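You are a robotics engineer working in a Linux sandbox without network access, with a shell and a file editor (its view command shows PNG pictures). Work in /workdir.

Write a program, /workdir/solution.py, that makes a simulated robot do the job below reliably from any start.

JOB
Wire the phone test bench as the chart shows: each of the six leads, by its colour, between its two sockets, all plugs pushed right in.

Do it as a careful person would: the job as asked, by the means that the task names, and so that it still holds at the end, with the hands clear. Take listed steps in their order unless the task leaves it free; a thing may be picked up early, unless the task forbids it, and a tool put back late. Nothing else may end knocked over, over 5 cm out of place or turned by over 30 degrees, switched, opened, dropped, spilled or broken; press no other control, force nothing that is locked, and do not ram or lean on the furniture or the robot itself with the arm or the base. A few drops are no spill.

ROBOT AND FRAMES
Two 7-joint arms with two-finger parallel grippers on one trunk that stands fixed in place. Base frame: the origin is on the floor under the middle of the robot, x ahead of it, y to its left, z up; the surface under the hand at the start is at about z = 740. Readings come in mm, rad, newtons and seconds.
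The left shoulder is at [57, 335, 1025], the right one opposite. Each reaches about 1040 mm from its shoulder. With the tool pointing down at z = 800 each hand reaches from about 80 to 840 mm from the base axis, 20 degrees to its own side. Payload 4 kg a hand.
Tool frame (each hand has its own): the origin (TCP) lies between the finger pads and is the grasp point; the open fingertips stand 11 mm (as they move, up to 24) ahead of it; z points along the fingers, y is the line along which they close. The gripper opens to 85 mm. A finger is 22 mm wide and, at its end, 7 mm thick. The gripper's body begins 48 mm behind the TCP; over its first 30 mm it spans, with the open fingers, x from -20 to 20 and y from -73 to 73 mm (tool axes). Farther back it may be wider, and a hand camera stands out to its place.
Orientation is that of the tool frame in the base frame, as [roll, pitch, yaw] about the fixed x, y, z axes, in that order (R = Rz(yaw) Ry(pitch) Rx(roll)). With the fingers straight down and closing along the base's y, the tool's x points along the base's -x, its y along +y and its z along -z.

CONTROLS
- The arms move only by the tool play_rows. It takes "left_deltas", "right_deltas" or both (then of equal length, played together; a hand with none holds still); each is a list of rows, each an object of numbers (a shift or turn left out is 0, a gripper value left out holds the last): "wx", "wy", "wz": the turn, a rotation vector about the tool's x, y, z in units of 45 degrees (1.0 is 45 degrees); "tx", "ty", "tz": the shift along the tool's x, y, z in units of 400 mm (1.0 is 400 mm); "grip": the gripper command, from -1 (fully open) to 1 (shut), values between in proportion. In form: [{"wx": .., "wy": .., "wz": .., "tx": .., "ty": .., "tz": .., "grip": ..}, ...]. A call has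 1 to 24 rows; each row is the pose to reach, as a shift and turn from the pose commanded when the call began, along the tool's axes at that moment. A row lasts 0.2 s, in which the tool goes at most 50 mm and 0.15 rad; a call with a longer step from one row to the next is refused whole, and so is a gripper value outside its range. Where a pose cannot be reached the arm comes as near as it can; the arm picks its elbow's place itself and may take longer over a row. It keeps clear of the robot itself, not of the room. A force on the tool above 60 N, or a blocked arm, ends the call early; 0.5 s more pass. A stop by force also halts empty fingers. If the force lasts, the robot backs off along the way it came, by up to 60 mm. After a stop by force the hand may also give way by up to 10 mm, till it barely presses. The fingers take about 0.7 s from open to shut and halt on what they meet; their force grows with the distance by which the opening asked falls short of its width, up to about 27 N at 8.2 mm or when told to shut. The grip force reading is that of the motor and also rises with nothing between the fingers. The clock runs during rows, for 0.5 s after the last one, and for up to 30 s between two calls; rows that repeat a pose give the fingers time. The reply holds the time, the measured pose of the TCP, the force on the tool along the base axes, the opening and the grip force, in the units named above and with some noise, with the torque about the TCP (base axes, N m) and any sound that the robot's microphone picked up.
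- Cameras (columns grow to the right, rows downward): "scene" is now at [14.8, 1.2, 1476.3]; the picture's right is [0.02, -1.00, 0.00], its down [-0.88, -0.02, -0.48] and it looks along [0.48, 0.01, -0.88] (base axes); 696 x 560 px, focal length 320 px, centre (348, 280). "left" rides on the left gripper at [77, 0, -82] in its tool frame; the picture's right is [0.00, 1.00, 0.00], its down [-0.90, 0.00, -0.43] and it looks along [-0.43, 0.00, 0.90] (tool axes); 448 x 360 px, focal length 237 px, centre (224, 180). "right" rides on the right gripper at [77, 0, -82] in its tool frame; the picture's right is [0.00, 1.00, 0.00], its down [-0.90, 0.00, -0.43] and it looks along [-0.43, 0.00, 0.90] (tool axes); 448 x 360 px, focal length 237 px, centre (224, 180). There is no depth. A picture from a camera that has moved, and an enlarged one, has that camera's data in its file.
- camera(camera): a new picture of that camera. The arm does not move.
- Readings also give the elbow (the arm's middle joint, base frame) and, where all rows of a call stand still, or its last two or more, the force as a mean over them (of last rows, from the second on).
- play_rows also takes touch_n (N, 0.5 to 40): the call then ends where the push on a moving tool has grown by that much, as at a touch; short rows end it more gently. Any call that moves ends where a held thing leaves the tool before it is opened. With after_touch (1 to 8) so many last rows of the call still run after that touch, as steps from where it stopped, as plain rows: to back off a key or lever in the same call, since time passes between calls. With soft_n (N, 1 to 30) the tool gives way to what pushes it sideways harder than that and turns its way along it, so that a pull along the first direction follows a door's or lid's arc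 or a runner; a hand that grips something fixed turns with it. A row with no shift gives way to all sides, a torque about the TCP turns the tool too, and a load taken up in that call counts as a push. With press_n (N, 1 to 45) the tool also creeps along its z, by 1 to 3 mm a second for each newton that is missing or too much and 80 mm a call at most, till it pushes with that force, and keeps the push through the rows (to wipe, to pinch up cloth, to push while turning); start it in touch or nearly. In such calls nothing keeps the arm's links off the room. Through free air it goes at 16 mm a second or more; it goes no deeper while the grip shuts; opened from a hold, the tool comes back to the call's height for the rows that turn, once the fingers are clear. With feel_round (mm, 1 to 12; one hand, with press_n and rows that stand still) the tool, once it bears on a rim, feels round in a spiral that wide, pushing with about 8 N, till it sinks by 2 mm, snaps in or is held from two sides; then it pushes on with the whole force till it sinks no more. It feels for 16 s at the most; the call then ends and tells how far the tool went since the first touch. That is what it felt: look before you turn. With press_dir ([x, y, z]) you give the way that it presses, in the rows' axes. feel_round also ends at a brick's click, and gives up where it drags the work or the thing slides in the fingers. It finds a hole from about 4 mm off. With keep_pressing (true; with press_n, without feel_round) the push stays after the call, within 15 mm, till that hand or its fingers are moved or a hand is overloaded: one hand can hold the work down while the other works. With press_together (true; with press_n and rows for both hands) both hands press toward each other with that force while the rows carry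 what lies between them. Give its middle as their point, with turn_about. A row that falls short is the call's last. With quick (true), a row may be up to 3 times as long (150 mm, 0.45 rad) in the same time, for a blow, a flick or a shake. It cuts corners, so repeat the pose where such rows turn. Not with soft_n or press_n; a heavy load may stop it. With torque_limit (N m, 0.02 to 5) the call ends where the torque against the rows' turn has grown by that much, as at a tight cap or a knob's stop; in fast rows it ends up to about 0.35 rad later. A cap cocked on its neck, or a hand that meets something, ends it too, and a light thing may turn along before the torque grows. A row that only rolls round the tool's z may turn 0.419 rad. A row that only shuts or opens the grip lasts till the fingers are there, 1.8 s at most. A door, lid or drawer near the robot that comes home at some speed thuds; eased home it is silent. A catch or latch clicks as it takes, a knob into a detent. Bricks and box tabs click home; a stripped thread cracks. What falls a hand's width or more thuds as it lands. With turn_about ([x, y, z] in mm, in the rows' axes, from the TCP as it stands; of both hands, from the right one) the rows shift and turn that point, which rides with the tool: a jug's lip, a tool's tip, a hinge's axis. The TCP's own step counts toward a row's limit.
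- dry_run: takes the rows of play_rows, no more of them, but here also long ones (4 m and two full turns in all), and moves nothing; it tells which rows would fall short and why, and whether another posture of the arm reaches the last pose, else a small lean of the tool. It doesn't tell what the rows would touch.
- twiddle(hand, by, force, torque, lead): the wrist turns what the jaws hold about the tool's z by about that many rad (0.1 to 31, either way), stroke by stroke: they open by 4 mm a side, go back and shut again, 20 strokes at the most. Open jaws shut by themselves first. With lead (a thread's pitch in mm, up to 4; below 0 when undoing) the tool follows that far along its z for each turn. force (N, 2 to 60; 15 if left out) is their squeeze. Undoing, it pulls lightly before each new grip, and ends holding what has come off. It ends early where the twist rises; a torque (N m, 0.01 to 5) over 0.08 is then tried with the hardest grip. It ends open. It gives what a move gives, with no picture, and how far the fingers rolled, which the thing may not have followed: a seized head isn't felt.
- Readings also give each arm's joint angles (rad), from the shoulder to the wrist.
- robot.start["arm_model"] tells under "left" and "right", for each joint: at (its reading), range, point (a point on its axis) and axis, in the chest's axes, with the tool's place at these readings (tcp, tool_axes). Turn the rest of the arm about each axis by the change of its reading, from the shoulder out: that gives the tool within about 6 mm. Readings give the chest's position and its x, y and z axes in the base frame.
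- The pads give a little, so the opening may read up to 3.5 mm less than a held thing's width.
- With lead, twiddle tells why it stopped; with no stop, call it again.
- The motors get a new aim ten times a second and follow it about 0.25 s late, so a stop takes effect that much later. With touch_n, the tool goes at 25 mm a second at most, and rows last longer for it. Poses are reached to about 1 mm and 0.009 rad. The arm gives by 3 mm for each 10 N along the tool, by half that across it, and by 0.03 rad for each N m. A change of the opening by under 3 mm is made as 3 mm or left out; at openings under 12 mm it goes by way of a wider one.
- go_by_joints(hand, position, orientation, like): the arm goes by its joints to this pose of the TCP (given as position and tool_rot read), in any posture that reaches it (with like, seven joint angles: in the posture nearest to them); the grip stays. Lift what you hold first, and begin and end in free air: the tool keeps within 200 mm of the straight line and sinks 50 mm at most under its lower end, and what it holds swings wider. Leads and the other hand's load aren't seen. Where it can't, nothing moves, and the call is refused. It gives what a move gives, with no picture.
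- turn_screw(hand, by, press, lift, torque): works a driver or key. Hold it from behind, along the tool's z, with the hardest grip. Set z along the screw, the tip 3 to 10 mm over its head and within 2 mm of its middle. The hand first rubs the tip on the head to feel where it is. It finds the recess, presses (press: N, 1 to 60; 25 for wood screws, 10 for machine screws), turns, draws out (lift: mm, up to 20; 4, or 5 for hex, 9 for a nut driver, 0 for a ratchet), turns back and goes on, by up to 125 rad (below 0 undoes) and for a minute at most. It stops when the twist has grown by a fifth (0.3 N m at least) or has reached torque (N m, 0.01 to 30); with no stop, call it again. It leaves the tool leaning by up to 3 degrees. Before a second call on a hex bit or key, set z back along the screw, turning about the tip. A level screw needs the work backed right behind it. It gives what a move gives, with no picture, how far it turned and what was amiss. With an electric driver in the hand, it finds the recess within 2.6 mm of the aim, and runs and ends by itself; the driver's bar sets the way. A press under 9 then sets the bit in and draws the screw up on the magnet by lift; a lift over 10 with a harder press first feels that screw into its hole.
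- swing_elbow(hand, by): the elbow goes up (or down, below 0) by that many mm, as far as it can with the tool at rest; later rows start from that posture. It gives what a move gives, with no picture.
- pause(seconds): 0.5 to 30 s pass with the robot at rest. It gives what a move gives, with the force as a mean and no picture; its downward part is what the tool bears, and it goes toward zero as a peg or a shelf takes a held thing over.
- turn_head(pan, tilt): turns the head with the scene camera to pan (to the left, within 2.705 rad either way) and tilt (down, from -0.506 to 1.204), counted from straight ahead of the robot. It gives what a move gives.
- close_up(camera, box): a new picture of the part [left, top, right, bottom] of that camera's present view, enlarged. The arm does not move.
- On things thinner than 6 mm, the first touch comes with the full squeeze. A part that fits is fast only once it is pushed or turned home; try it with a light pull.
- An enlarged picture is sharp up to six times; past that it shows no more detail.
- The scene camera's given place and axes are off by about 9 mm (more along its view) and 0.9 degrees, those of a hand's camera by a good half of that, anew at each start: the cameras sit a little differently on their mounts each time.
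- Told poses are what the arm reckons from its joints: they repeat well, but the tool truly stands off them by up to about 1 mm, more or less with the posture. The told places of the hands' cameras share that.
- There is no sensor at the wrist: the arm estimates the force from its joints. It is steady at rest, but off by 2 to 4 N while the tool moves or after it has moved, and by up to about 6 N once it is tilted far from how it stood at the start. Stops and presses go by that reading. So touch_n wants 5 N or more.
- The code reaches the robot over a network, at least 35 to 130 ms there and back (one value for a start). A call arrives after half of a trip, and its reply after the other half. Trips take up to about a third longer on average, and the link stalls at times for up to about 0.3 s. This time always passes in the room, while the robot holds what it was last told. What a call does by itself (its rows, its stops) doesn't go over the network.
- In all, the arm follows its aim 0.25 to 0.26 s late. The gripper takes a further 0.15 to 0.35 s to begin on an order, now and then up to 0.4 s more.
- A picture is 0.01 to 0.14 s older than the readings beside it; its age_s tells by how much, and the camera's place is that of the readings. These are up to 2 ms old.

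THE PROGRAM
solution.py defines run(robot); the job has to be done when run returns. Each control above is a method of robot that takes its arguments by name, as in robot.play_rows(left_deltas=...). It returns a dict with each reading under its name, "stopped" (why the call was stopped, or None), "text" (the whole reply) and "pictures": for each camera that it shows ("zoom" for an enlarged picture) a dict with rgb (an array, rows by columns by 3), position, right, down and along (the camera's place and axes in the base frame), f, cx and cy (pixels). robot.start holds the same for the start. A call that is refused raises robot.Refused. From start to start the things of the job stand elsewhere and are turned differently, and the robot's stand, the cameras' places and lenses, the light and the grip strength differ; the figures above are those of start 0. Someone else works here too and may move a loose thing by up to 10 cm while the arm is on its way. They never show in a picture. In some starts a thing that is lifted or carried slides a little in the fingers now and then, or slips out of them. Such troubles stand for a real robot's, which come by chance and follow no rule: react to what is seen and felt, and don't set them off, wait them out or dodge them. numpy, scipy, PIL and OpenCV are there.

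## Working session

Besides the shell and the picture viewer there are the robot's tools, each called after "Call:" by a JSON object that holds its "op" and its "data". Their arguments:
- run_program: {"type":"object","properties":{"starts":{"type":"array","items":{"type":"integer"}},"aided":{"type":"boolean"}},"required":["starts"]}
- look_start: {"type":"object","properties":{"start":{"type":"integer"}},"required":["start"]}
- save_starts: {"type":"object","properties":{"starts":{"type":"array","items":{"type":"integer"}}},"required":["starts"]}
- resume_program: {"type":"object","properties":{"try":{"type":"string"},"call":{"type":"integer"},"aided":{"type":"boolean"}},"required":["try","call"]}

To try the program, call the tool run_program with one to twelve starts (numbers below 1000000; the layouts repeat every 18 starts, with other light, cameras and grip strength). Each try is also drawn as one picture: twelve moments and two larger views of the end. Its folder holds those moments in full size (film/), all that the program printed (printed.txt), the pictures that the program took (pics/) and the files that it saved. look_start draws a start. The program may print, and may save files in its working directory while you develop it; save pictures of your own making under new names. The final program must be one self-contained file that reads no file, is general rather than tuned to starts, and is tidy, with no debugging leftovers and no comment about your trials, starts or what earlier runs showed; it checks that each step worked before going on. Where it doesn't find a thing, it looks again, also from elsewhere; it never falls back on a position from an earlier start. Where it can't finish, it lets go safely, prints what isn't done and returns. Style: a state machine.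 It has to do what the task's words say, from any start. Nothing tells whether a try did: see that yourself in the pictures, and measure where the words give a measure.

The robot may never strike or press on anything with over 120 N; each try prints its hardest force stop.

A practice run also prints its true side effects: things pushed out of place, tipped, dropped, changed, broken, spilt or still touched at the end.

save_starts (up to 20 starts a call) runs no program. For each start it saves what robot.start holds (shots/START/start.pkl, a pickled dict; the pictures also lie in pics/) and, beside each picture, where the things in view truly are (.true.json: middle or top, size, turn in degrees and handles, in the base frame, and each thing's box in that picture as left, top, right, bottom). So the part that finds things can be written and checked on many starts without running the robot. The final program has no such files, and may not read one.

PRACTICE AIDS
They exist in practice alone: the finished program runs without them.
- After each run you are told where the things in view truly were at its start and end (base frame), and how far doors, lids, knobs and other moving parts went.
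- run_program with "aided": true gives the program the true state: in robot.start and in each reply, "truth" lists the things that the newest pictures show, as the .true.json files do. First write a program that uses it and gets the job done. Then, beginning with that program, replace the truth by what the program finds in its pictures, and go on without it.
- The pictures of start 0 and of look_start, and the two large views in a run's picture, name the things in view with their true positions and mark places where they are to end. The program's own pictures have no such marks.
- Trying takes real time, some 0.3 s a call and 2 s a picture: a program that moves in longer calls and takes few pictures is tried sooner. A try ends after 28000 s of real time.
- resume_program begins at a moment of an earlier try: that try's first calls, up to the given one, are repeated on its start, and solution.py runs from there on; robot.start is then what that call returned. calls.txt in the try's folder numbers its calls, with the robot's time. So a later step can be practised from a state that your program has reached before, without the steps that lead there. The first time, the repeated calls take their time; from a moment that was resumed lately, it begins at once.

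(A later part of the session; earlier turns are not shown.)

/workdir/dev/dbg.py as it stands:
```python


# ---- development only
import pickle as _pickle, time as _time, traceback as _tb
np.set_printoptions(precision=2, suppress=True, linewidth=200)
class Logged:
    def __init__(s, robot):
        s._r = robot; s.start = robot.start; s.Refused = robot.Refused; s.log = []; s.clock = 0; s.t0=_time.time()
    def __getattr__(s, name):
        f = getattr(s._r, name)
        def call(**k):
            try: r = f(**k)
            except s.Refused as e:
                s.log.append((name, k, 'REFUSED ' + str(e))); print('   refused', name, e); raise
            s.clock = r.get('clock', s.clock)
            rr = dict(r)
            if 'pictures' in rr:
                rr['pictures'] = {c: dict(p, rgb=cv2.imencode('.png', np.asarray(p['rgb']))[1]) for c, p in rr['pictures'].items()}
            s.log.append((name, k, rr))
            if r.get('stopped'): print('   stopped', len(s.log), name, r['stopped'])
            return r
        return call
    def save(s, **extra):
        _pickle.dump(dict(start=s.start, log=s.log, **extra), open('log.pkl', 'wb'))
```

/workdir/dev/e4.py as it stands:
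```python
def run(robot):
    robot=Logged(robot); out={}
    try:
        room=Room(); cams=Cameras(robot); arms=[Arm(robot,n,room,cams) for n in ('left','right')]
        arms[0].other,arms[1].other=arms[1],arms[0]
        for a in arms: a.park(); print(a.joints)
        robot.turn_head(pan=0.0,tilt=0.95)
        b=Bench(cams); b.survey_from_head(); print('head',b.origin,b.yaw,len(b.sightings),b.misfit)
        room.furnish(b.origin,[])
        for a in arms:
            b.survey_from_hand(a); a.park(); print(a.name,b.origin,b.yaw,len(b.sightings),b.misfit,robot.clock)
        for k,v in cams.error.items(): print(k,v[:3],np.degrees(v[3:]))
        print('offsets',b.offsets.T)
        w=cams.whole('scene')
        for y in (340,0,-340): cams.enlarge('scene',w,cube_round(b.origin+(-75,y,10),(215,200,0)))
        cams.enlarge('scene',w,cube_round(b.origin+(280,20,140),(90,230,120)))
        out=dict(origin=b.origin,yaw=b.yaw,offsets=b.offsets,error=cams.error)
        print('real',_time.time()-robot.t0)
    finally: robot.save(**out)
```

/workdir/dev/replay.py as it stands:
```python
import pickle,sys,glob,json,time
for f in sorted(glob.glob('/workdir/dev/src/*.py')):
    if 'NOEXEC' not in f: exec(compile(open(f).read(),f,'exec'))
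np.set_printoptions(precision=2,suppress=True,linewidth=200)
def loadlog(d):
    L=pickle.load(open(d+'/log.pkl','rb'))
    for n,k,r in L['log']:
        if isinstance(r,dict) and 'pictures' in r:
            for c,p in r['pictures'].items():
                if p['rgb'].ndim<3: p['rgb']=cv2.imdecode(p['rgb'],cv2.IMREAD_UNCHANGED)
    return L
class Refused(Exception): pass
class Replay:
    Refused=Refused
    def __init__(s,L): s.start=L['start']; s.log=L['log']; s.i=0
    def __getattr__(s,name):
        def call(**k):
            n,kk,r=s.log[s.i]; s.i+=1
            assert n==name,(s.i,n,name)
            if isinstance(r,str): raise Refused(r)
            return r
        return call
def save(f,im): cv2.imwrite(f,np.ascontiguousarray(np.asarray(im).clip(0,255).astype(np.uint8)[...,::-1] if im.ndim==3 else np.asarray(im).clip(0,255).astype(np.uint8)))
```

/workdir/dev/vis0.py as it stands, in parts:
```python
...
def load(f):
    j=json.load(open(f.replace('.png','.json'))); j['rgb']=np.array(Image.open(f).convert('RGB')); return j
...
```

Call:
{"op": "run_program", "data": {"starts": [0,2,3,4,5,6,7,8]}}

```text
start 0: the program ran to its end; ended at 74 s after 44 calls; force stops 0; side effects: none; picture: runs/007_start0/film.png
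truly, at the start (base frame, mm): black lead middle [305.0, 22.0, 742.0]; black plug middle [310.0, 341.0, 745.0], turned -1.0 degrees; black plug middle [297.0, -298.0, 745.0], turned 179.0 degrees; green lead middle [342.0, 235.0, 743.0]; green plug middle [346.0, 384.0, 745.0], turned -2.0 degrees; green plug middle [335.0, 85.0, 745.0], turned 178.0 degrees; white lead middle [366.0, -236.0, 742.0]; white plug middle [355.0, -45.0, 744.0], turned 3.0 degrees; white plug middle [374.0, -428.0, 744.0], turned -177.0 degrees; red lead middle [442.0, 233.0, 744.0]; red plug middle [448.0, 386.0, 745.0], turned -19.0 degrees; red plug middle [484.0, 82.0, 746.0], turned -166.0 degrees; blue lead middle [393.0, -162.0, 742.0]; blue plug middle [390.0, 15.0, 744.0], turned 1.0 degrees; blue plug middle [394.0, -338.0, 744.0], turned -179.0 degrees; yellow lead middle [450.0, 78.0, 742.0]
truly, at the end (base frame, mm): black lead middle [305.0, 22.0, 742.0]; black plug middle [310.0, 341.0, 745.0], turned -1.0 degrees; black plug middle [297.0, -298.0, 745.0], turned 179.0 degrees; green lead middle [342.0, 235.0, 743.0]; green plug middle [346.0, 384.0, 745.0], turned -2.0 degrees; green plug middle [335.0, 85.0, 745.0], turned 178.0 degrees; white lead middle [366.0, -236.0, 742.0]; white plug middle [355.0, -45.0, 744.0], turned 3.0 degrees; white plug middle [374.0, -428.0, 744.0], turned -177.0 degrees; red lead middle [442.0, 233.0, 744.0]; red plug middle [448.0, 386.0, 745.0], turned -19.0 degrees; red plug middle [484.0, 82.0, 746.0], turned -166.0 degrees; blue lead middle [393.0, -162.0, 742.0]; blue plug middle [390.0, 15.0, 744.0], turned 1.0 degrees; blue plug middle [394.0, -338.0, 744.0], turned -179.0 degrees; yellow lead middle [450.0, 78.0, 742.0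]
[-1.08  0.29 -0.57  1.4   0.16  1.5   1.31]
[-1.06  0.29 -0.54  1.4   0.15  1.5   1.32]
head [506.15   3.82 740.16] 0.1359478389389105 15 0.07681104806162084
left [509.85   0.04 739.93] 0.011327726178214523 34 0.15168616086393222 42.0
right [510.46  -0.18 738.93] 0.13856700976284994 50 0.30139450354563824 73.3
scene [ 2.64 -0.07  6.14] [ 0.09 -0.17  0.2 ]
left [-0.26  1.37 17.32] [-0.2   0.92  0.35]
right [ 0.5  -5.71 -0.5 ] [-0.14  0.39 -0.01]
offsets [[ 0.01  0.14  0.05 -0.1  -0.14 -0.1  -0.07  0.2   0.07 -0.02 -0.06  0.01]
 [-0.02  0.02  0.02  0.03  0.08  0.03  0.13  0.08  0.02 -0.14 -0.18 -0.07]
 [-0.    0.12 -0.   -0.11 -0.13 -0.06 -0.14 -0.08 -0.11  0.21  0.27  0.04]]
real 82.14969396591187

start 2: the program ran to its end; ended at 88 s after 47 calls; force stops 0; side effects: none; picture: runs/007_start2/film.png
truly, at the start (base frame, mm): black lead middle [494.0, 33.0, 742.0]; black plug middle [483.0, 352.0, 745.0], turned 2.0 degrees; black plug middle [502.0, -287.0, 745.0], turned -178.0 degrees; green lead middle [579.0, 255.0, 743.0]; green plug middle [580.0, 404.0, 745.0], turned -1.0 degrees; green plug middle [577.0, 106.0, 745.0], turned 179.0 degrees; white lead middle [521.0, -203.0, 742.0]; white plug middle [524.0, -11.0, 744.0], turned -1.0 degrees; white plug middle [514.0, -395.0, 744.0], turned 179.0 degrees; red lead middle [594.0, 172.0, 743.0]; red plug middle [597.0, 331.0, 745.0], turned -1.0 degrees; red plug middle [590.0, 13.0, 745.0], turned 179.0 degrees; blue lead middle [637.0, -240.0, 742.0]; blue plug middle [654.0, -65.0, 744.0], turned -3.0 degrees; blue plug middle [616.0, -413.0, 744.0], turned 174.0 degrees; yellow lead middle [638.0, -89.0, 743.0]
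truly, at the end (base frame, mm): black lead middle [494.0, 33.0, 742.0]; black plug middle [483.0, 352.0, 745.0], turned 2.0 degrees; black plug middle [502.0, -287.0, 745.0], turned -178.0 degrees; green lead middle [579.0, 255.0, 743.0]; green plug middle [580.0, 404.0, 745.0], turned -1.0 degrees; green plug middle [577.0, 106.0, 745.0], turned 179.0 degrees; white lead middle [521.0, -203.0, 742.0]; white plug middle [524.0, -11.0, 744.0], turned -1.0 degrees; white plug middle [514.0, -395.0, 744.0], turned 179.0 degrees; red lead middle [594.0, 172.0, 743.0]; red plug middle [597.0, 331.0, 745.0], turned -1.0 degrees; red plug middle [590.0, 13.0, 745.0], turned 179.0 degrees; blue lead middle [637.0, -240.0, 742.0]; blue plug middle [654.0, -65.0, 744.0], turned -3.0 degrees; blue plug middle [616.0, -413.0, 744.0], turned 174.0 degrees; yellow lead middle [638.0, -89.0, 743.0]
[-1.08  0.29 -0.56  1.4   0.16  1.5   1.31]
[-1.09  0.29 -0.57  1.4   0.16  1.5   1.31]
head [710.89 -36.92 739.67] 0.4627284590703718 16 0.09898514725271786
   refused go_by_joints it found no way there; nothing moved
left [710.52 -49.73 740.74] 0.011882486680651522 35 0.11397263315043471 46.9
right [709.81 -50.53 738.91] -0.010185664017086716 52 0.5192075741613639 87.3
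scene [ 5.99  0.3  -5.82] [0.11 0.6  0.27]
left [-4.36  1.1   1.51] [-0.31 -0.09 -0.47]
right [-0.43  3.75 10.  ] [ 0.06 -0.82  0.43]
offsets [[-0.02  0.1   0.11  0.1   0.11 -0.21 -0.34 -0.12 -0.05  0.13  0.14  0.05]
 [-0.    0.1   0.12  0.19  0.11  0.01 -0.13  0.04  0.06 -0.17 -0.25 -0.08]
 [-0.02 -0.37 -0.37 -0.45 -0.32 -0.1  -0.07  0.28  0.28  0.44  0.59  0.09]]
real 96.85754203796387

start 3: the program ran to its end; ended at 83 s after 46 calls; force stops 0; side effects: none; picture: runs/007_start3/film.png
truly, at the start (base frame, mm): black lead middle [408.0, -59.0, 743.0]; black plug middle [474.0, 247.0, 745.0], turned -32.0 degrees; black plug middle [392.0, -377.0, 745.0], turned 178.0 degrees; green lead middle [414.0, 234.0, 743.0]; green plug middle [394.0, 382.0, 745.0], turned 7.0 degrees; green plug middle [432.0, 86.0, 745.0], turned -173.0 degrees; white lead middle [437.0, -273.0, 742.0]; white plug middle [431.0, -82.0, 744.0], turned 2.0 degrees; white plug middle [441.0, -466.0, 744.0], turned -179.0 degrees; red lead middle [520.0, 68.0, 744.0]; red plug middle [481.0, 220.0, 745.0], turned -1.0 degrees; red plug middle [579.0, -79.0, 745.0], turned -162.0 degrees; blue lead middle [511.0, -181.0, 742.0]; blue plug middle [498.0, -5.0, 744.0], turned 4.0 degrees; blue plug middle [514.0, -357.0, 744.0], turned -180.0 degrees; yellow lead middle [542.0, -48.0, 742.0]
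truly, at the end (base frame, mm): black lead middle [408.0, -59.0, 743.0]; black plug middle [474.0, 247.0, 745.0], turned -32.0 degrees; black plug middle [392.0, -377.0, 745.0], turned 178.0 degrees; green lead middle [414.0, 234.0, 743.0]; green plug middle [394.0, 382.0, 745.0], turned 7.0 degrees; green plug middle [432.0, 86.0, 745.0], turned -173.0 degrees; white lead middle [437.0, -273.0, 742.0]; white plug middle [431.0, -82.0, 744.0], turned 2.0 degrees; white plug middle [441.0, -466.0, 744.0], turned -179.0 degrees; red lead middle [520.0, 68.0, 744.0]; red plug middle [481.0, 220.0, 745.0], turned -1.0 degrees; red plug middle [579.0, -79.0, 745.0], turned -162.0 degrees; blue lead middle [511.0, -181.0, 742.0]; blue plug middle [498.0, -5.0, 744.0], turned 4.0 degrees; blue plug middle [514.0, -357.0, 744.0], turned -180.0 degrees; yellow lead middle [542.0, -48.0, 742.0]
[-1.07  0.29 -0.55  1.4   0.15  1.5   1.32]
[-1.08  0.29 -0.56  1.4   0.15  1.5   1.32]
head [606.59 -48.16 739.75] -0.2146545306726771 15 0.07218963975144266
left [610.15 -50.06 741.01] 0.017836105818263056 34 0.10287295709256979 44.7
right [610.77 -49.79 740.36] 0.13227581955900605 51 0.294671890452539 82.3
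scene [ 3.3  -1.72 -2.12] [ 0.28 -0.53  0.01]
left [-2.31 -1.62 -1.45] [0.13 0.46 0.  ]
right [ 2.67 -0.82  1.71] [-0.1   0.13  0.19]
offsets [[ 0.04  0.07 -0.04 -0.1  -0.11  0.03  0.1   0.11  0.02 -0.06 -0.06  0.01]
 [-0.06 -0.05 -0.09 -0.1  -0.    0.14  0.18  0.07  0.07 -0.03 -0.07 -0.05]
 [ 0.01  0.03 -0.   -0.01  0.01 -0.13 -0.29 -0.02  0.06  0.17  0.15  0.04]]
real 88.99623537063599

start 4: the program ran to its end; ended at 87 s after 45 calls; force stops 0; side effects: none; picture: runs/007_start4/film.png
truly, at the start (base frame, mm): black lead middle [367.0, -35.0, 743.0]; black plug middle [354.0, 284.0, 745.0], turned -2.0 degrees; black plug middle [378.0, -355.0, 745.0], turned -178.0 degrees; green lead middle [367.0, 194.0, 743.0]; green plug middle [396.0, 341.0, 745.0], turned -11.0 degrees; green plug middle [337.0, 48.0, 745.0], turned 170.0 degrees; white lead middle [400.0, -238.0, 742.0]; white plug middle [394.0, -46.0, 744.0], turned 1.0 degrees; white plug middle [403.0, -430.0, 744.0], turned -179.0 degrees; red lead middle [485.0, 191.0, 743.0]; red plug middle [521.0, 346.0, 745.0], turned -13.0 degrees; red plug middle [447.0, 36.0, 745.0], turned 167.0 degrees; blue lead middle [473.0, -308.0, 742.0]; blue plug middle [436.0, -135.0, 744.0], turned 12.0 degrees; blue plug middle [507.0, -480.0, 744.0], turned -168.0 degrees; yellow lead middle [494.0, -32.0, 742.0]
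truly, at the end (base frame, mm): black lead middle [367.0, -35.0, 743.0]; black plug middle [354.0, 284.0, 745.0], turned -2.0 degrees; black plug middle [378.0, -355.0, 745.0], turned -178.0 degrees; green lead middle [367.0, 194.0, 743.0]; green plug middle [396.0, 341.0, 745.0], turned -11.0 degrees; green plug middle [337.0, 48.0, 745.0], turned 170.0 degrees; white lead middle [400.0, -238.0, 742.0]; white plug middle [394.0, -46.0, 744.0], turned 1.0 degrees; white plug middle [403.0, -430.0, 744.0], turned -179.0 degrees; red lead middle [485.0, 191.0, 743.0]; red plug middle [521.0, 346.0, 745.0], turned -13.0 degrees; red plug middle [447.0, 36.0, 745.0], turned 167.0 degrees; blue lead middle [473.0, -308.0, 742.0]; blue plug middle [436.0, -135.0, 744.0], turned 12.0 degrees; blue plug middle [507.0, -480.0, 744.0], turned -168.0 degrees; yellow lead middle [494.0, -32.0, 742.0]
[-1.07  0.29 -0.55  1.4   0.15  1.5   1.31]
[-1.07  0.29 -0.56  1.4   0.15  1.5   1.31]
head [ 547.01 -103.39  739.77] -0.8235866910348434 15 0.08819559584792902
left [560.85 -99.31 741.08] 0.10525068180314862 34 0.2294164646159051 43.3
right [560.46 -99.32 740.8 ] 0.029621633086313937 51 0.3074887749150561 86.0
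scene [ 1.99 -4.01  2.21] [ 0.49 -0.09 -1.03]
left [ 0.12 -3.61 17.02] [-0.68 -0.13  0.13]
right [-0.66  0.31 -4.57] [ 0.5  -0.19 -0.18]
offsets [[ 0.04  0.06  0.05  0.02 -0.01 -0.08 -0.15 -0.08 -0.03  0.07  0.09  0.03]
 [-0.    0.01  0.02  0.11  0.13  0.09  0.06 -0.05 -0.02 -0.12 -0.14 -0.08]
 [ 0.03 -0.24 -0.27 -0.35 -0.17 -0.19 -0.21  0.28  0.24  0.4   0.43  0.07]]
real 98.81488633155823

start 5: the program ran to its end; ended at 75 s after 44 calls; force stops 0; side effects: none; picture: runs/007_start5/film.png
truly, at the start (base frame, mm): black lead middle [310.0, -94.0, 742.0]; black plug middle [360.0, 217.0, 746.0], turned -30.0 degrees; black plug middle [296.0, -414.0, 745.0], turned 179.0 degrees; green lead middle [326.0, 225.0, 743.0]; green plug middle [326.0, 375.0, 745.0], turned -1.0 degrees; green plug middle [313.0, 78.0, 749.0], turned 168.0 degrees; white lead middle [348.0, -237.0, 742.0]; white plug middle [338.0, -45.0, 744.0], turned -2.0 degrees; white plug middle [371.0, -427.0, 744.0], turned -172.0 degrees; red lead middle [357.0, 150.0, 743.0]; red plug middle [309.0, 302.0, 746.0], turned 17.0 degrees; red plug middle [405.0, -3.0, 745.0], turned -163.0 degrees; blue lead middle [454.0, -226.0, 742.0]; blue plug middle [460.0, -49.0, 744.0], turned -2.0 degrees; blue plug middle [445.0, -402.0, 744.0], turned 178.0 degrees; yellow lead middle [420.0, 36.0, 742.0]
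truly, at the end (base frame, mm): black lead middle [310.0, -94.0, 742.0]; black plug middle [360.0, 217.0, 746.0], turned -30.0 degrees; black plug middle [296.0, -414.0, 745.0], turned 179.0 degrees; green lead middle [326.0, 225.0, 743.0]; green plug middle [326.0, 375.0, 745.0], turned -1.0 degrees; green plug middle [313.0, 78.0, 749.0], turned 168.0 degrees; white lead middle [348.0, -237.0, 742.0]; white plug middle [338.0, -45.0, 744.0], turned -2.0 degrees; white plug middle [371.0, -427.0, 744.0], turned -172.0 degrees; red lead middle [357.0, 150.0, 743.0]; red plug middle [309.0, 302.0, 746.0], turned 17.0 degrees; red plug middle [405.0, -3.0, 745.0], turned -163.0 degrees; blue lead middle [454.0, -226.0, 742.0]; blue plug middle [460.0, -49.0, 744.0], turned -2.0 degrees; blue plug middle [445.0, -402.0, 744.0], turned 178.0 degrees; yellow lead middle [420.0, 36.0, 742.0]
[-1.07  0.29 -0.56  1.41  0.16  1.49  1.31]
[-1.07  0.29 -0.55  1.4   0.15  1.49  1.33]
head [515.78 -38.8  740.25] 0.668511022709151 15 0.10221629835842587
left [510.45 -49.19 741.56] -0.006249293946931387 32 0.27412820915182684 43.9
right [509.77 -49.01 740.67] -0.04582831105593514 49 0.35094139094303295 74.6
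scene [4.32 2.99 0.98] [-0.67 -0.3   1.15]
left [ 1.86 -0.57 -1.4 ] [-0.93 -1.16  0.26]
right [-0.08 -3.7  -5.33] [0.34 0.42 0.35]
offsets [[ 0.05  0.02 -0.02  0.    0.01 -0.01 -0.07 -0.06 -0.06  0.04  0.04  0.05]
 [-0.01  0.03 -0.01  0.09  0.03 -0.1  -0.33  0.05  0.15  0.08  0.03 -0.02]
 [ 0.03 -0.15 -0.23 -0.32 -0.17 -0.17 -0.1   0.2   0.24  0.31  0.31  0.04]]
real 83.99561142921448

start 6: the program ran to its end; ended at 88 s after 45 calls; force stops 0; side effects: none; picture: runs/007_start6/film.png
truly, at the start (base frame, mm): black lead middle [363.0, -82.0, 742.0]; black plug middle [352.0, 237.0, 745.0], turned 2.0 degrees; black plug middle [371.0, -402.0, 745.0], turned -178.0 degrees; green lead middle [410.0, 194.0, 743.0]; green plug middle [395.0, 343.0, 745.0], turned 5.0 degrees; green plug middle [423.0, 45.0, 745.0], turned -175.0 degrees; white lead middle [491.0, -320.0, 742.0]; white plug middle [514.0, -130.0, 744.0], turned -7.0 degrees; white plug middle [466.0, -511.0, 744.0], turned 173.0 degrees; red lead middle [478.0, 169.0, 743.0]; red plug middle [484.0, 329.0, 745.0], turned -3.0 degrees; red plug middle [469.0, 10.0, 745.0], turned 177.0 degrees; blue lead middle [438.0, -276.0, 742.0]; blue plug middle [437.0, -99.0, 744.0], turned 0.0 degrees; blue plug middle [437.0, -452.0, 744.0], turned -180.0 degrees; yellow lead middle [498.0, 6.0, 742.0]
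truly, at the end (base frame, mm): black lead middle [363.0, -82.0, 742.0]; black plug middle [352.0, 237.0, 745.0], turned 2.0 degrees; black plug middle [371.0, -402.0, 745.0], turned -178.0 degrees; green lead middle [410.0, 194.0, 743.0]; green plug middle [395.0, 343.0, 745.0], turned 5.0 degrees; green plug middle [423.0, 45.0, 745.0], turned -175.0 degrees; white lead middle [491.0, -320.0, 742.0]; white plug middle [514.0, -130.0, 744.0], turned -7.0 degrees; white plug middle [466.0, -511.0, 744.0], turned 173.0 degrees; red lead middle [478.0, 169.0, 743.0]; red plug middle [484.0, 329.0, 745.0], turned -3.0 degrees; red plug middle [469.0, 10.0, 745.0], turned 177.0 degrees; blue lead middle [438.0, -276.0, 742.0]; blue plug middle [437.0, -99.0, 744.0], turned 0.0 degrees; blue plug middle [437.0, -452.0, 744.0], turned -180.0 degrees; yellow lead middle [498.0, 6.0, 742.0]
[-1.08  0.29 -0.56  1.4   0.15  1.5   1.32]
[-1.07  0.29 -0.55  1.4   0.15  1.5   1.32]
head [ 572.46 -104.97  740.68] 0.2443350379854253 16 0.07667462988726764
left [ 559.76 -100.9   739.38] 0.1321667107553236 35 0.11080370358477278 46.2
right [ 559.25 -100.77  739.22] 0.029862938571986342 52 0.28553324507720257 88.0
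scene [-6.35  7.05  6.04] [-1.   -0.38  0.53]
left [-2.65  3.37  5.34] [ 0.18 -0.   -0.36]
right [-4.34  0.98 -3.34] [ 0.17 -0.08  0.  ]
offsets [[-0.01  0.1   0.05  0.02 -0.02 -0.09 -0.04 -0.08 -0.13  0.04  0.09  0.06]
 [-0.05 -0.33 -0.31 -0.19 -0.05  0.19  0.16  0.18  0.22  0.11  0.05  0.02]
 [-0.03 -0.46 -0.35 -0.26 -0.09 -0.05 -0.17  0.2   0.29  0.41  0.45  0.04]]
real 99.23641777038574

start 7: the program ran to its end; ended at 74 s after 44 calls; force stops 0; side effects: none; picture: runs/007_start7/film.png
truly, at the start (base frame, mm): black lead middle [380.0, -36.0, 742.0]; black plug middle [377.0, 284.0, 745.0], turned 0.0 degrees; black plug middle [381.0, -355.0, 745.0], turned -180.0 degrees; green lead middle [444.0, 254.0, 743.0]; green plug middle [459.0, 402.0, 745.0], turned -6.0 degrees; green plug middle [428.0, 105.0, 745.0], turned 174.0 degrees; white lead middle [521.0, -215.0, 742.0]; white plug middle [527.0, -24.0, 744.0], turned 5.0 degrees; white plug middle [492.0, -405.0, 744.0], turned 169.0 degrees; red lead middle [541.0, 298.0, 743.0]; red plug middle [573.0, 454.0, 745.0], turned -12.0 degrees; red plug middle [506.0, 142.0, 745.0], turned 168.0 degrees; blue lead middle [470.0, -88.0, 742.0]; blue plug middle [465.0, 89.0, 744.0], turned 1.0 degrees; blue plug middle [473.0, -264.0, 744.0], turned -179.0 degrees; yellow lead middle [567.0, -54.0, 742.0]
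truly, at the end (base frame, mm): black lead middle [380.0, -36.0, 742.0]; black plug middle [377.0, 284.0, 745.0], turned 0.0 degrees; black plug middle [381.0, -355.0, 745.0], turned -180.0 degrees; green lead middle [444.0, 254.0, 743.0]; green plug middle [459.0, 402.0, 745.0], turned -6.0 degrees; green plug middle [428.0, 105.0, 745.0], turned 174.0 degrees; white lead middle [521.0, -215.0, 742.0]; white plug middle [527.0, -24.0, 744.0], turned 5.0 degrees; white plug middle [492.0, -405.0, 744.0], turned 169.0 degrees; red lead middle [541.0, 298.0, 743.0]; red plug middle [573.0, 454.0, 745.0], turned -12.0 degrees; red plug middle [506.0, 142.0, 745.0], turned 168.0 degrees; blue lead middle [470.0, -88.0, 742.0]; blue plug middle [465.0, 89.0, 744.0], turned 1.0 degrees; blue plug middle [473.0, -264.0, 744.0], turned -179.0 degrees; yellow lead middle [567.0, -54.0, 742.0]
[-1.08  0.29 -0.56  1.4   0.15  1.5   1.32]
[-1.06  0.29 -0.54  1.41  0.15  1.49  1.32]
head [604.99  -6.06 739.86] 0.46176612924092225 15 0.07262715166970421
left [610.31   0.49 741.15] 0.01863820405544158 34 0.14211471620186691 42.0
right [610.02  -0.24 739.11] 0.046002440114352096 51 0.39091615615754916 74.0
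scene [-8.05 -0.96  1.01] [0.06 0.03 0.43]
left [ 3.6  -3.08  1.22] [-0.35 -0.57  0.02]
right [ 5.25 -1.18 -7.51] [ 0.38 -0.39 -0.01]
offsets [[ 0.01  0.08  0.05  0.01  0.03 -0.1  -0.16 -0.05 -0.06  0.07  0.06  0.05]
 [ 0.07  0.03  0.05  0.13  0.04 -0.07 -0.11 -0.    0.07 -0.09 -0.13 -0.  ]
 [ 0.04 -0.24 -0.3  -0.41 -0.32 -0.03  0.06  0.2   0.2   0.32  0.43  0.04]]
real 81.52356481552124

start 8: the program ran to its end; ended at 76 s after 44 calls; force stops 0; side effects: none; picture: runs/007_start8/film.png
truly, at the start (base frame, mm): black lead middle [342.0, -43.0, 742.0]; black plug middle [368.0, 275.0, 745.0], turned -5.0 degrees; black plug middle [312.0, -361.0, 745.0], turned 175.0 degrees; green lead middle [321.0, 272.0, 743.0]; green plug middle [309.0, 421.0, 745.0], turned 4.0 degrees; green plug middle [331.0, 122.0, 745.0], turned -176.0 degrees; white lead middle [383.0, -177.0, 743.0]; white plug middle [360.0, 13.0, 744.0], turned 7.0 degrees; white plug middle [423.0, -364.0, 744.0], turned -159.0 degrees; red lead middle [404.0, 289.0, 743.0]; red plug middle [428.0, 446.0, 745.0], turned -9.0 degrees; red plug middle [378.0, 132.0, 745.0], turned 171.0 degrees; blue lead middle [396.0, -258.0, 742.0]; blue plug middle [392.0, -85.0, 744.0], turned 13.0 degrees; blue plug middle [391.0, -432.0, 744.0], turned -177.0 degrees; yellow lead middle [417.0, -25.0, 742.0]
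truly, at the end (base frame, mm): black lead middle [342.0, -43.0, 742.0]; black plug middle [368.0, 275.0, 745.0], turned -5.0 degrees; black plug middle [312.0, -361.0, 745.0], turned 175.0 degrees; green lead middle [321.0, 272.0, 743.0]; green plug middle [309.0, 421.0, 745.0], turned 4.0 degrees; green plug middle [331.0, 122.0, 745.0], turned -176.0 degrees; white lead middle [383.0, -177.0, 743.0]; white plug middle [360.0, 13.0, 744.0], turned 7.0 degrees; white plug middle [423.0, -364.0, 744.0], turned -159.0 degrees; red lead middle [404.0, 289.0, 743.0]; red plug middle [428.0, 446.0, 745.0], turned -9.0 degrees; red plug middle [378.0, 132.0, 745.0], turned 171.0 degrees; blue lead middle [396.0, -258.0, 742.0]; blue plug middle [392.0, -85.0, 744.0], turned 13.0 degrees; blue plug middle [391.0, -432.0, 744.0], turned -177.0 degrees; yellow lead middle [417.0, -25.0, 742.0]
[-1.07  0.29 -0.55  1.4   0.15  1.49  1.32]
[-1.06  0.29 -0.55  1.4   0.15  1.5   1.32]
head [517.45  -7.85 739.85] -0.48297840140106907 15 0.10291729582463684
left [511.03   0.45 741.8 ] 0.0013147148365048337 34 0.10681114557546208 42.9
right [510.52  -0.19 740.4 ] 0.008338677256443534 51 0.3039328895904108 75.2
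scene [-3.96  2.23 -7.59] [-0.52 -0.2  -0.54]
left [ 0.69 -6.03  7.78] [-0.28 -0.3  -0.19]
right [ 1.81 -3.99  0.7 ] [0.03 0.26 0.29]
offsets [[ 0.04  0.03  0.05  0.04  0.11 -0.14 -0.29 -0.04  0.02  0.1   0.06  0.03]
 [ 0.05  0.15  0.19  0.26  0.17 -0.02 -0.09  0.03 -0.05 -0.28 -0.33 -0.08]
 [ 0.05 -0.17 -0.21 -0.31 -0.25 -0.19 -0.15  0.18  0.14  0.37  0.48  0.05]]
real 84.94194769859314
```

```bash
cd /workdir/dev; cat >> dbg.py <<'E'
import builtins as _b
_logf = open('notes.txt', 'w')
def note(*a): _b.print(*a, file=_logf); _logf.flush()
E
sed -i 's/print(/note(/g' e4.py; cat src/[123]0_*.py dbg.py e4.py > ../solution.py
```

```text
(no output)
```

Call:
{"op": "run_program", "data": {"starts": [9,10,11,12,14,15,16,17]}}

```text
start 9: the program ran to its end; ended at 83 s after 46 calls; force stops 0; side effects: none; picture: runs/008_start9/film.png
truly, at the start (base frame, mm): black lead middle [421.0, -8.0, 742.0]; black plug middle [405.0, 311.0, 745.0], turned 3.0 degrees; black plug middle [434.0, -328.0, 745.0], turned -177.0 degrees; green lead middle [455.0, 186.0, 743.0]; green plug middle [461.0, 336.0, 745.0], turned -2.0 degrees; green plug middle [448.0, 37.0, 745.0], turned 178.0 degrees; white lead middle [449.0, -256.0, 742.0]; white plug middle [445.0, -64.0, 744.0], turned 1.0 degrees; white plug middle [450.0, -448.0, 744.0], turned -179.0 degrees; red lead middle [541.0, 123.0, 743.0]; red plug middle [525.0, 282.0, 745.0], turned 6.0 degrees; red plug middle [556.0, -36.0, 745.0], turned -175.0 degrees; blue lead middle [491.0, -298.0, 742.0]; blue plug middle [497.0, -121.0, 744.0], turned -2.0 degrees; blue plug middle [482.0, -474.0, 744.0], turned 178.0 degrees; yellow lead middle [546.0, -57.0, 744.0]
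truly, at the end (base frame, mm): black lead middle [421.0, -8.0, 742.0]; black plug middle [405.0, 311.0, 745.0], turned 3.0 degrees; black plug middle [434.0, -328.0, 745.0], turned -177.0 degrees; green lead middle [455.0, 186.0, 743.0]; green plug middle [461.0, 336.0, 745.0], turned -2.0 degrees; green plug middle [448.0, 37.0, 745.0], turned 178.0 degrees; white lead middle [449.0, -256.0, 742.0]; white plug middle [445.0, -64.0, 744.0], turned 1.0 degrees; white plug middle [450.0, -448.0, 744.0], turned -179.0 degrees; red lead middle [541.0, 123.0, 743.0]; red plug middle [525.0, 282.0, 745.0], turned 6.0 degrees; red plug middle [556.0, -36.0, 745.0], turned -175.0 degrees; blue lead middle [491.0, -298.0, 742.0]; blue plug middle [497.0, -121.0, 744.0], turned -2.0 degrees; blue plug middle [482.0, -474.0, 744.0], turned 178.0 degrees; yellow lead middle [546.0, -57.0, 744.0]

start 10: the program ran to its end; ended at 75 s after 44 calls; force stops 0; side effects: none; picture: runs/008_start10/film.png
truly, at the start (base frame, mm): black lead middle [528.0, 23.0, 743.0]; black plug middle [524.0, 342.0, 745.0], turned -5.0 degrees; black plug middle [510.0, -294.0, 746.0], turned 177.0 degrees; green lead middle [410.0, 240.0, 743.0]; green plug middle [432.0, 388.0, 745.0], turned -9.0 degrees; green plug middle [385.0, 93.0, 745.0], turned 171.0 degrees; white lead middle [448.0, -94.0, 742.0]; white plug middle [469.0, 97.0, 744.0], turned -6.0 degrees; white plug middle [425.0, -285.0, 744.0], turned 174.0 degrees; red lead middle [536.0, 243.0, 744.0]; red plug middle [565.0, 400.0, 745.0], turned -10.0 degrees; red plug middle [499.0, 88.0, 746.0], turned 166.0 degrees; blue lead middle [524.0, -250.0, 742.0]; blue plug middle [480.0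, -78.0, 744.0], turned 9.0 degrees; blue plug middle [566.0, -421.0, 744.0], turned -166.0 degrees; yellow lead middle [567.0, -65.0, 742.0]
truly, at the end (base frame, mm): black lead middle [528.0, 23.0, 743.0]; black plug middle [524.0, 342.0, 745.0], turned -5.0 degrees; black plug middle [510.0, -294.0, 746.0], turned 177.0 degrees; green lead middle [410.0, 240.0, 743.0]; green plug middle [432.0, 388.0, 745.0], turned -9.0 degrees; green plug middle [385.0, 93.0, 745.0], turned 171.0 degrees; white lead middle [448.0, -94.0, 742.0]; white plug middle [469.0, 97.0, 744.0], turned -6.0 degrees; white plug middle [425.0, -285.0, 744.0], turned 174.0 degrees; red lead middle [536.0, 243.0, 744.0]; red plug middle [565.0, 400.0, 745.0], turned -10.0 degrees; red plug middle [499.0, 88.0, 746.0], turned 166.0 degrees; blue lead middle [524.0, -250.0, 742.0]; blue plug middle [480.0, -78.0, 744.0], turned 9.0 degrees; blue plug middle [566.0, -421.0, 744.0], turned -166.0 degrees; yellow lead middle [567.0, -65.0, 742.0]

start 11: the program ran to its end; ended at 90 s after 45 calls; force stops 0; side effects: none; picture: runs/008_start11/film.png
truly, at the start (base frame, mm): black lead middle [337.0, 104.0, 742.0]; black plug middle [327.0, 424.0, 745.0], turned 1.0 degrees; black plug middle [343.0, -215.0, 745.0], turned -179.0 degrees; green lead middle [397.0, 381.0, 743.0]; green plug middle [378.0, 529.0, 745.0], turned 7.0 degrees; green plug middle [414.0, 232.0, 745.0], turned -173.0 degrees; white lead middle [474.0, -119.0, 742.0]; white plug middle [411.0, 62.0, 744.0], turned 18.0 degrees; white plug middle [531.0, -301.0, 744.0], turned -165.0 degrees; red lead middle [506.0, 278.0, 743.0]; red plug middle [503.0, 438.0, 745.0], turned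 1.0 degrees; red plug middle [508.0, 119.0, 745.0], turned -179.0 degrees; blue lead middle [443.0, -155.0, 743.0]; blue plug middle [465.0, 16.0, 744.0], turned -4.0 degrees; blue plug middle [468.0, -321.0, 744.0], turned -151.0 degrees; yellow lead middle [489.0, 146.0, 742.0]
truly, at the end (base frame, mm): black lead middle [337.0, 104.0, 742.0]; black plug middle [327.0, 424.0, 745.0], turned 1.0 degrees; black plug middle [343.0, -215.0, 745.0], turned -179.0 degrees; green lead middle [397.0, 381.0, 743.0]; green plug middle [378.0, 529.0, 745.0], turned 7.0 degrees; green plug middle [414.0, 232.0, 745.0], turned -173.0 degrees; white lead middle [474.0, -119.0, 742.0]; white plug middle [411.0, 62.0, 744.0], turned 18.0 degrees; white plug middle [531.0, -301.0, 744.0], turned -165.0 degrees; red lead middle [506.0, 278.0, 743.0]; red plug middle [503.0, 438.0, 745.0], turned 1.0 degrees; red plug middle [508.0, 119.0, 745.0], turned -179.0 degrees; blue lead middle [443.0, -155.0, 743.0]; blue plug middle [465.0, 16.0, 744.0], turned -4.0 degrees; blue plug middle [468.0, -321.0, 744.0], turned -151.0 degrees; yellow lead middle [489.0, 146.0, 742.0]

start 12: the program ran to its end; ended at 77 s after 44 calls; force stops 0; side effects: none; picture: runs/008_start12/film.png
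truly, at the start (base frame, mm): black lead middle [559.0, -112.0, 742.0]; black plug middle [518.0, 204.0, 745.0], turned 8.0 degrees; black plug middle [595.0, -430.0, 745.0], turned -173.0 degrees; green lead middle [485.0, 247.0, 743.0]; green plug middle [491.0, 396.0, 745.0], turned -3.0 degrees; green plug middle [477.0, 97.0, 745.0], turned 177.0 degrees; white lead middle [440.0, -134.0, 742.0]; white plug middle [426.0, 58.0, 744.0], turned 4.0 degrees; white plug middle [452.0, -326.0, 744.0], turned -176.0 degrees; red lead middle [563.0, 279.0, 743.0]; red plug middle [564.0, 439.0, 745.0], turned -1.0 degrees; red plug middle [560.0, 120.0, 745.0], turned 179.0 degrees; blue lead middle [543.0, -123.0, 742.0]; blue plug middle [533.0, 53.0, 744.0], turned 3.0 degrees; blue plug middle [549.0, -299.0, 744.0], turned -177.0 degrees; yellow lead middle [592.0, 65.0, 742.0]
truly, at the end (base frame, mm): black lead middle [559.0, -112.0, 742.0]; black plug middle [518.0, 204.0, 745.0], turned 8.0 degrees; black plug middle [595.0, -430.0, 745.0], turned -173.0 degrees; green lead middle [485.0, 247.0, 743.0]; green plug middle [491.0, 396.0, 745.0], turned -3.0 degrees; green plug middle [477.0, 97.0, 745.0], turned 177.0 degrees; white lead middle [440.0, -134.0, 742.0]; white plug middle [426.0, 58.0, 744.0], turned 4.0 degrees; white plug middle [452.0, -326.0, 744.0], turned -176.0 degrees; red lead middle [563.0, 279.0, 743.0]; red plug middle [564.0, 439.0, 745.0], turned -1.0 degrees; red plug middle [560.0, 120.0, 745.0], turned 179.0 degrees; blue lead middle [543.0, -123.0, 742.0]; blue plug middle [533.0, 53.0, 744.0], turned 3.0 degrees; blue plug middle [549.0, -299.0, 744.0], turned -177.0 degrees; yellow lead middle [592.0, 65.0, 742.0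]

start 14: the program ran to its end; ended at 84 s after 44 calls; force stops 0; side effects: none; picture: runs/008_start14/film.png
truly, at the start (base frame, mm): black lead middle [290.0, 148.0, 742.0]; black plug middle [291.0, 467.0, 745.0], turned -1.0 degrees; black plug middle [284.0, -172.0, 745.0], turned 179.0 degrees; green lead middle [351.0, 350.0, 743.0]; green plug middle [363.0, 499.0, 745.0], turned -5.0 degrees; green plug middle [337.0, 201.0, 745.0], turned 175.0 degrees; white lead middle [468.0, -191.0, 742.0]; white plug middle [463.0, 1.0, 744.0], turned 2.0 degrees; white plug middle [471.0, -383.0, 744.0], turned -179.0 degrees; red lead middle [413.0, 290.0, 743.0]; red plug middle [422.0, 449.0, 745.0], turned -4.0 degrees; red plug middle [402.0, 131.0, 745.0], turned 176.0 degrees; blue lead middle [384.0, -55.0, 742.0]; blue plug middle [334.0, 115.0, 744.0], turned 16.0 degrees; blue plug middle [431.0, -225.0, 744.0], turned -164.0 degrees; yellow lead middle [442.0, 87.0, 742.0]
truly, at the end (base frame, mm): black lead middle [290.0, 148.0, 742.0]; black plug middle [291.0, 467.0, 745.0], turned -1.0 degrees; black plug middle [284.0, -172.0, 745.0], turned 179.0 degrees; green lead middle [351.0, 350.0, 743.0]; green plug middle [363.0, 499.0, 745.0], turned -5.0 degrees; green plug middle [337.0, 201.0, 745.0], turned 175.0 degrees; white lead middle [468.0, -191.0, 742.0]; white plug middle [463.0, 1.0, 744.0], turned 2.0 degrees; white plug middle [471.0, -383.0, 744.0], turned -179.0 degrees; red lead middle [413.0, 290.0, 743.0]; red plug middle [422.0, 449.0, 745.0], turned -4.0 degrees; red plug middle [402.0, 131.0, 745.0], turned 176.0 degrees; blue lead middle [384.0, -55.0, 742.0]; blue plug middle [334.0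, 115.0, 744.0], turned 16.0 degrees; blue plug middle [431.0, -225.0, 744.0], turned -164.0 degrees; yellow lead middle [442.0, 87.0, 742.0]

start 15: the program ran to its end; ended at 91 s after 45 calls; force stops 0; side effects: none; picture: runs/008_start15/film.png
truly, at the start (base frame, mm): black lead middle [340.0, 43.0, 742.0]; black plug middle [331.0, 362.0, 745.0], turned 1.0 degrees; black plug middle [345.0, -277.0, 745.0], turned -179.0 degrees; green lead middle [394.0, 269.0, 743.0]; green plug middle [377.0, 417.0, 745.0], turned 6.0 degrees; green plug middle [410.0, 120.0, 745.0], turned -174.0 degrees; white lead middle [380.0, -150.0, 742.0]; white plug middle [376.0, 42.0, 744.0], turned 1.0 degrees; white plug middle [382.0, -342.0, 744.0], turned -179.0 degrees; red lead middle [462.0, 293.0, 743.0]; red plug middle [462.0, 452.0, 745.0], turned 0.0 degrees; red plug middle [460.0, 133.0, 745.0], turned 180.0 degrees; blue lead middle [458.0, -184.0, 742.0]; blue plug middle [432.0, -9.0, 744.0], turned 8.0 degrees; blue plug middle [481.0, -358.0, 744.0], turned -172.0 degrees; yellow lead middle [510.0, 128.0, 742.0]
truly, at the end (base frame, mm): black lead middle [340.0, 43.0, 742.0]; black plug middle [331.0, 362.0, 745.0], turned 1.0 degrees; black plug middle [345.0, -277.0, 745.0], turned -179.0 degrees; green lead middle [394.0, 269.0, 743.0]; green plug middle [377.0, 417.0, 745.0], turned 6.0 degrees; green plug middle [410.0, 120.0, 745.0], turned -174.0 degrees; white lead middle [380.0, -150.0, 742.0]; white plug middle [376.0, 42.0, 744.0], turned 1.0 degrees; white plug middle [382.0, -342.0, 744.0], turned -179.0 degrees; red lead middle [462.0, 293.0, 743.0]; red plug middle [462.0, 452.0, 745.0], turned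 0.0 degrees; red plug middle [460.0, 133.0, 745.0], turned 180.0 degrees; blue lead middle [458.0, -184.0, 742.0]; blue plug middle [432.0, -9.0, 744.0], turned 8.0 degrees; blue plug middle [481.0, -358.0, 744.0], turned -172.0 degrees; yellow lead middle [510.0, 128.0, 742.0]

start 16: the program ran to its end; ended at 82 s after 45 calls; force stops 0; side effects: none; picture: runs/008_start16/film.png
truly, at the start (base frame, mm): black lead middle [344.0, -107.0, 742.0]; black plug middle [346.0, 213.0, 745.0], turned -1.0 degrees; black plug middle [339.0, -426.0, 745.0], turned 179.0 degrees; green lead middle [372.0, 227.0, 743.0]; green plug middle [368.0, 377.0, 745.0], turned 1.0 degrees; green plug middle [374.0, 78.0, 745.0], turned -179.0 degrees; white lead middle [387.0, -249.0, 742.0]; white plug middle [392.0, -57.0, 744.0], turned -2.0 degrees; white plug middle [379.0, -441.0, 744.0], turned 178.0 degrees; red lead middle [457.0, 190.0, 743.0]; red plug middle [491.0, 345.0, 745.0], turned -13.0 degrees; red plug middle [420.0, 34.0, 745.0], turned 167.0 degrees; blue lead middle [481.0, -283.0, 742.0]; blue plug middle [435.0, -113.0, 744.0], turned 15.0 degrees; blue plug middle [524.0, -454.0, 744.0], turned -165.0 degrees; yellow lead middle [481.0, -53.0, 742.0]
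truly, at the end (base frame, mm): black lead middle [344.0, -107.0, 742.0]; black plug middle [346.0, 213.0, 745.0], turned -1.0 degrees; black plug middle [339.0, -426.0, 745.0], turned 179.0 degrees; green lead middle [372.0, 227.0, 743.0]; green plug middle [368.0, 377.0, 745.0], turned 1.0 degrees; green plug middle [374.0, 78.0, 745.0], turned -179.0 degrees; white lead middle [387.0, -249.0, 742.0]; white plug middle [392.0, -57.0, 744.0], turned -2.0 degrees; white plug middle [379.0, -441.0, 744.0], turned 178.0 degrees; red lead middle [457.0, 190.0, 743.0]; red plug middle [491.0, 345.0, 745.0], turned -13.0 degrees; red plug middle [420.0, 34.0, 745.0], turned 167.0 degrees; blue lead middle [481.0, -283.0, 742.0]; blue plug middle [435.0, -113.0, 744.0], turned 15.0 degrees; blue plug middle [524.0, -454.0, 744.0], turned -165.0 degrees; yellow lead middle [481.0, -53.0, 742.0]

start 17: the program ran to its end; ended at 78 s after 44 calls; force stops 0; side effects: none; picture: runs/008_start17/film.png
truly, at the start (base frame, mm): black lead middle [519.0, 66.0, 742.0]; black plug middle [505.0, 385.0, 745.0], turned 2.0 degrees; black plug middle [531.0, -254.0, 745.0], turned -178.0 degrees; green lead middle [543.0, 247.0, 743.0]; green plug middle [550.0, 396.0, 745.0], turned -3.0 degrees; green plug middle [534.0, 97.0, 745.0], turned 177.0 degrees; white lead middle [587.0, -173.0, 742.0]; white plug middle [596.0, 18.0, 744.0], turned -3.0 degrees; white plug middle [576.0, -365.0, 744.0], turned 177.0 degrees; red lead middle [665.0, 176.0, 743.0]; red plug middle [660.0, 335.0, 745.0], turned 1.0 degrees; red plug middle [667.0, 16.0, 745.0], turned -179.0 degrees; blue lead middle [639.0, -234.0, 742.0]; blue plug middle [607.0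, -60.0, 746.0], turned 12.0 degrees; blue plug middle [668.0, -408.0, 744.0], turned -169.0 degrees; yellow lead middle [656.0, -2.0, 742.0]
truly, at the end (base frame, mm): black lead middle [519.0, 66.0, 742.0]; black plug middle [505.0, 385.0, 745.0], turned 2.0 degrees; black plug middle [531.0, -254.0, 745.0], turned -178.0 degrees; green lead middle [543.0, 247.0, 743.0]; green plug middle [550.0, 396.0, 745.0], turned -3.0 degrees; green plug middle [534.0, 97.0, 745.0], turned 177.0 degrees; white lead middle [587.0, -173.0, 742.0]; white plug middle [596.0, 18.0, 744.0], turned -3.0 degrees; white plug middle [576.0, -365.0, 744.0], turned 177.0 degrees; red lead middle [665.0, 176.0, 743.0]; red plug middle [660.0, 335.0, 745.0], turned 1.0 degrees; red plug middle [667.0, 16.0, 745.0], turned -179.0 degrees; blue lead middle [639.0, -234.0, 742.0]; blue plug middle [607.0, -60.0, 746.0], turned 12.0 degrees; blue plug middle [668.0, -408.0, 744.0], turned -169.0 degrees; yellow lead middle [656.0, -2.0, 742.0]
```

```bash
cd /workdir/dev; grep -h "^right \[.*\] .* [0-9][0-9] " ../runs/008*/notes.txt; cat > t3.py <<'E'
exec(open('replay.py').read())
D={int(d.split('start')[1]):d for d in glob.glob('../runs/00[678]_start*')}
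data={}
for s in range(18):
    L=loadlog(D[s]); pics=[list(r['pictures'].values())[0] for n,k,r in L['log'][-5:]]
    data[s]=dict(pics=pics,origin=L['origin'],error=L['error'],start=L['start'],truth=json.load(open(f'../shots/{s}/pics/000_scene.true.json'))['things'],yaw=L['yaw'])
pickle.dump(data,open('survey.pkl','wb'))
ims=[cv2.resize(data[s]['pics'][4]['rgb'],(320,256),interpolation=cv2.INTER_AREA) for s in range(18)]
save('/tmp/a.png',np.vstack([np.hstack(ims[i*6:i*6+6]) for i in range(3)]))
save('/tmp/b.png',np.vstack([np.hstack([data[3]['pics'][i]['rgb'] for i in r]) for r in ((0,4),(1,2))]))
E
python3 t3.py
```

```text
right [609.17   0.63 740.69] -0.0488779983899217 52 0.5799978437995928 74.5
right [559.57  99.79 740.23] -0.04600098021665811 51 0.423052112914453 89.0
right [659.89  -0.3  738.04] 0.04420818688832033 52 0.32392784982765216 76.8
right [510.59  50.81 739.94] 0.24312114534796536 47 0.38155298478195465 83.7
right [560.77  49.92 740.24] 0.0909066204915268 51 0.35088304078947924 90.1
right [559.98 -50.84 739.55] -0.016836629424951035 51 0.5204432463236057 81.8
right [711.03   0.01 739.12] 0.1478559704486981 49 0.3952823239095913 77.9
right [610.62 -49.72 739.12] 0.21654120382234054 52 0.5196630345314102 82.5
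```

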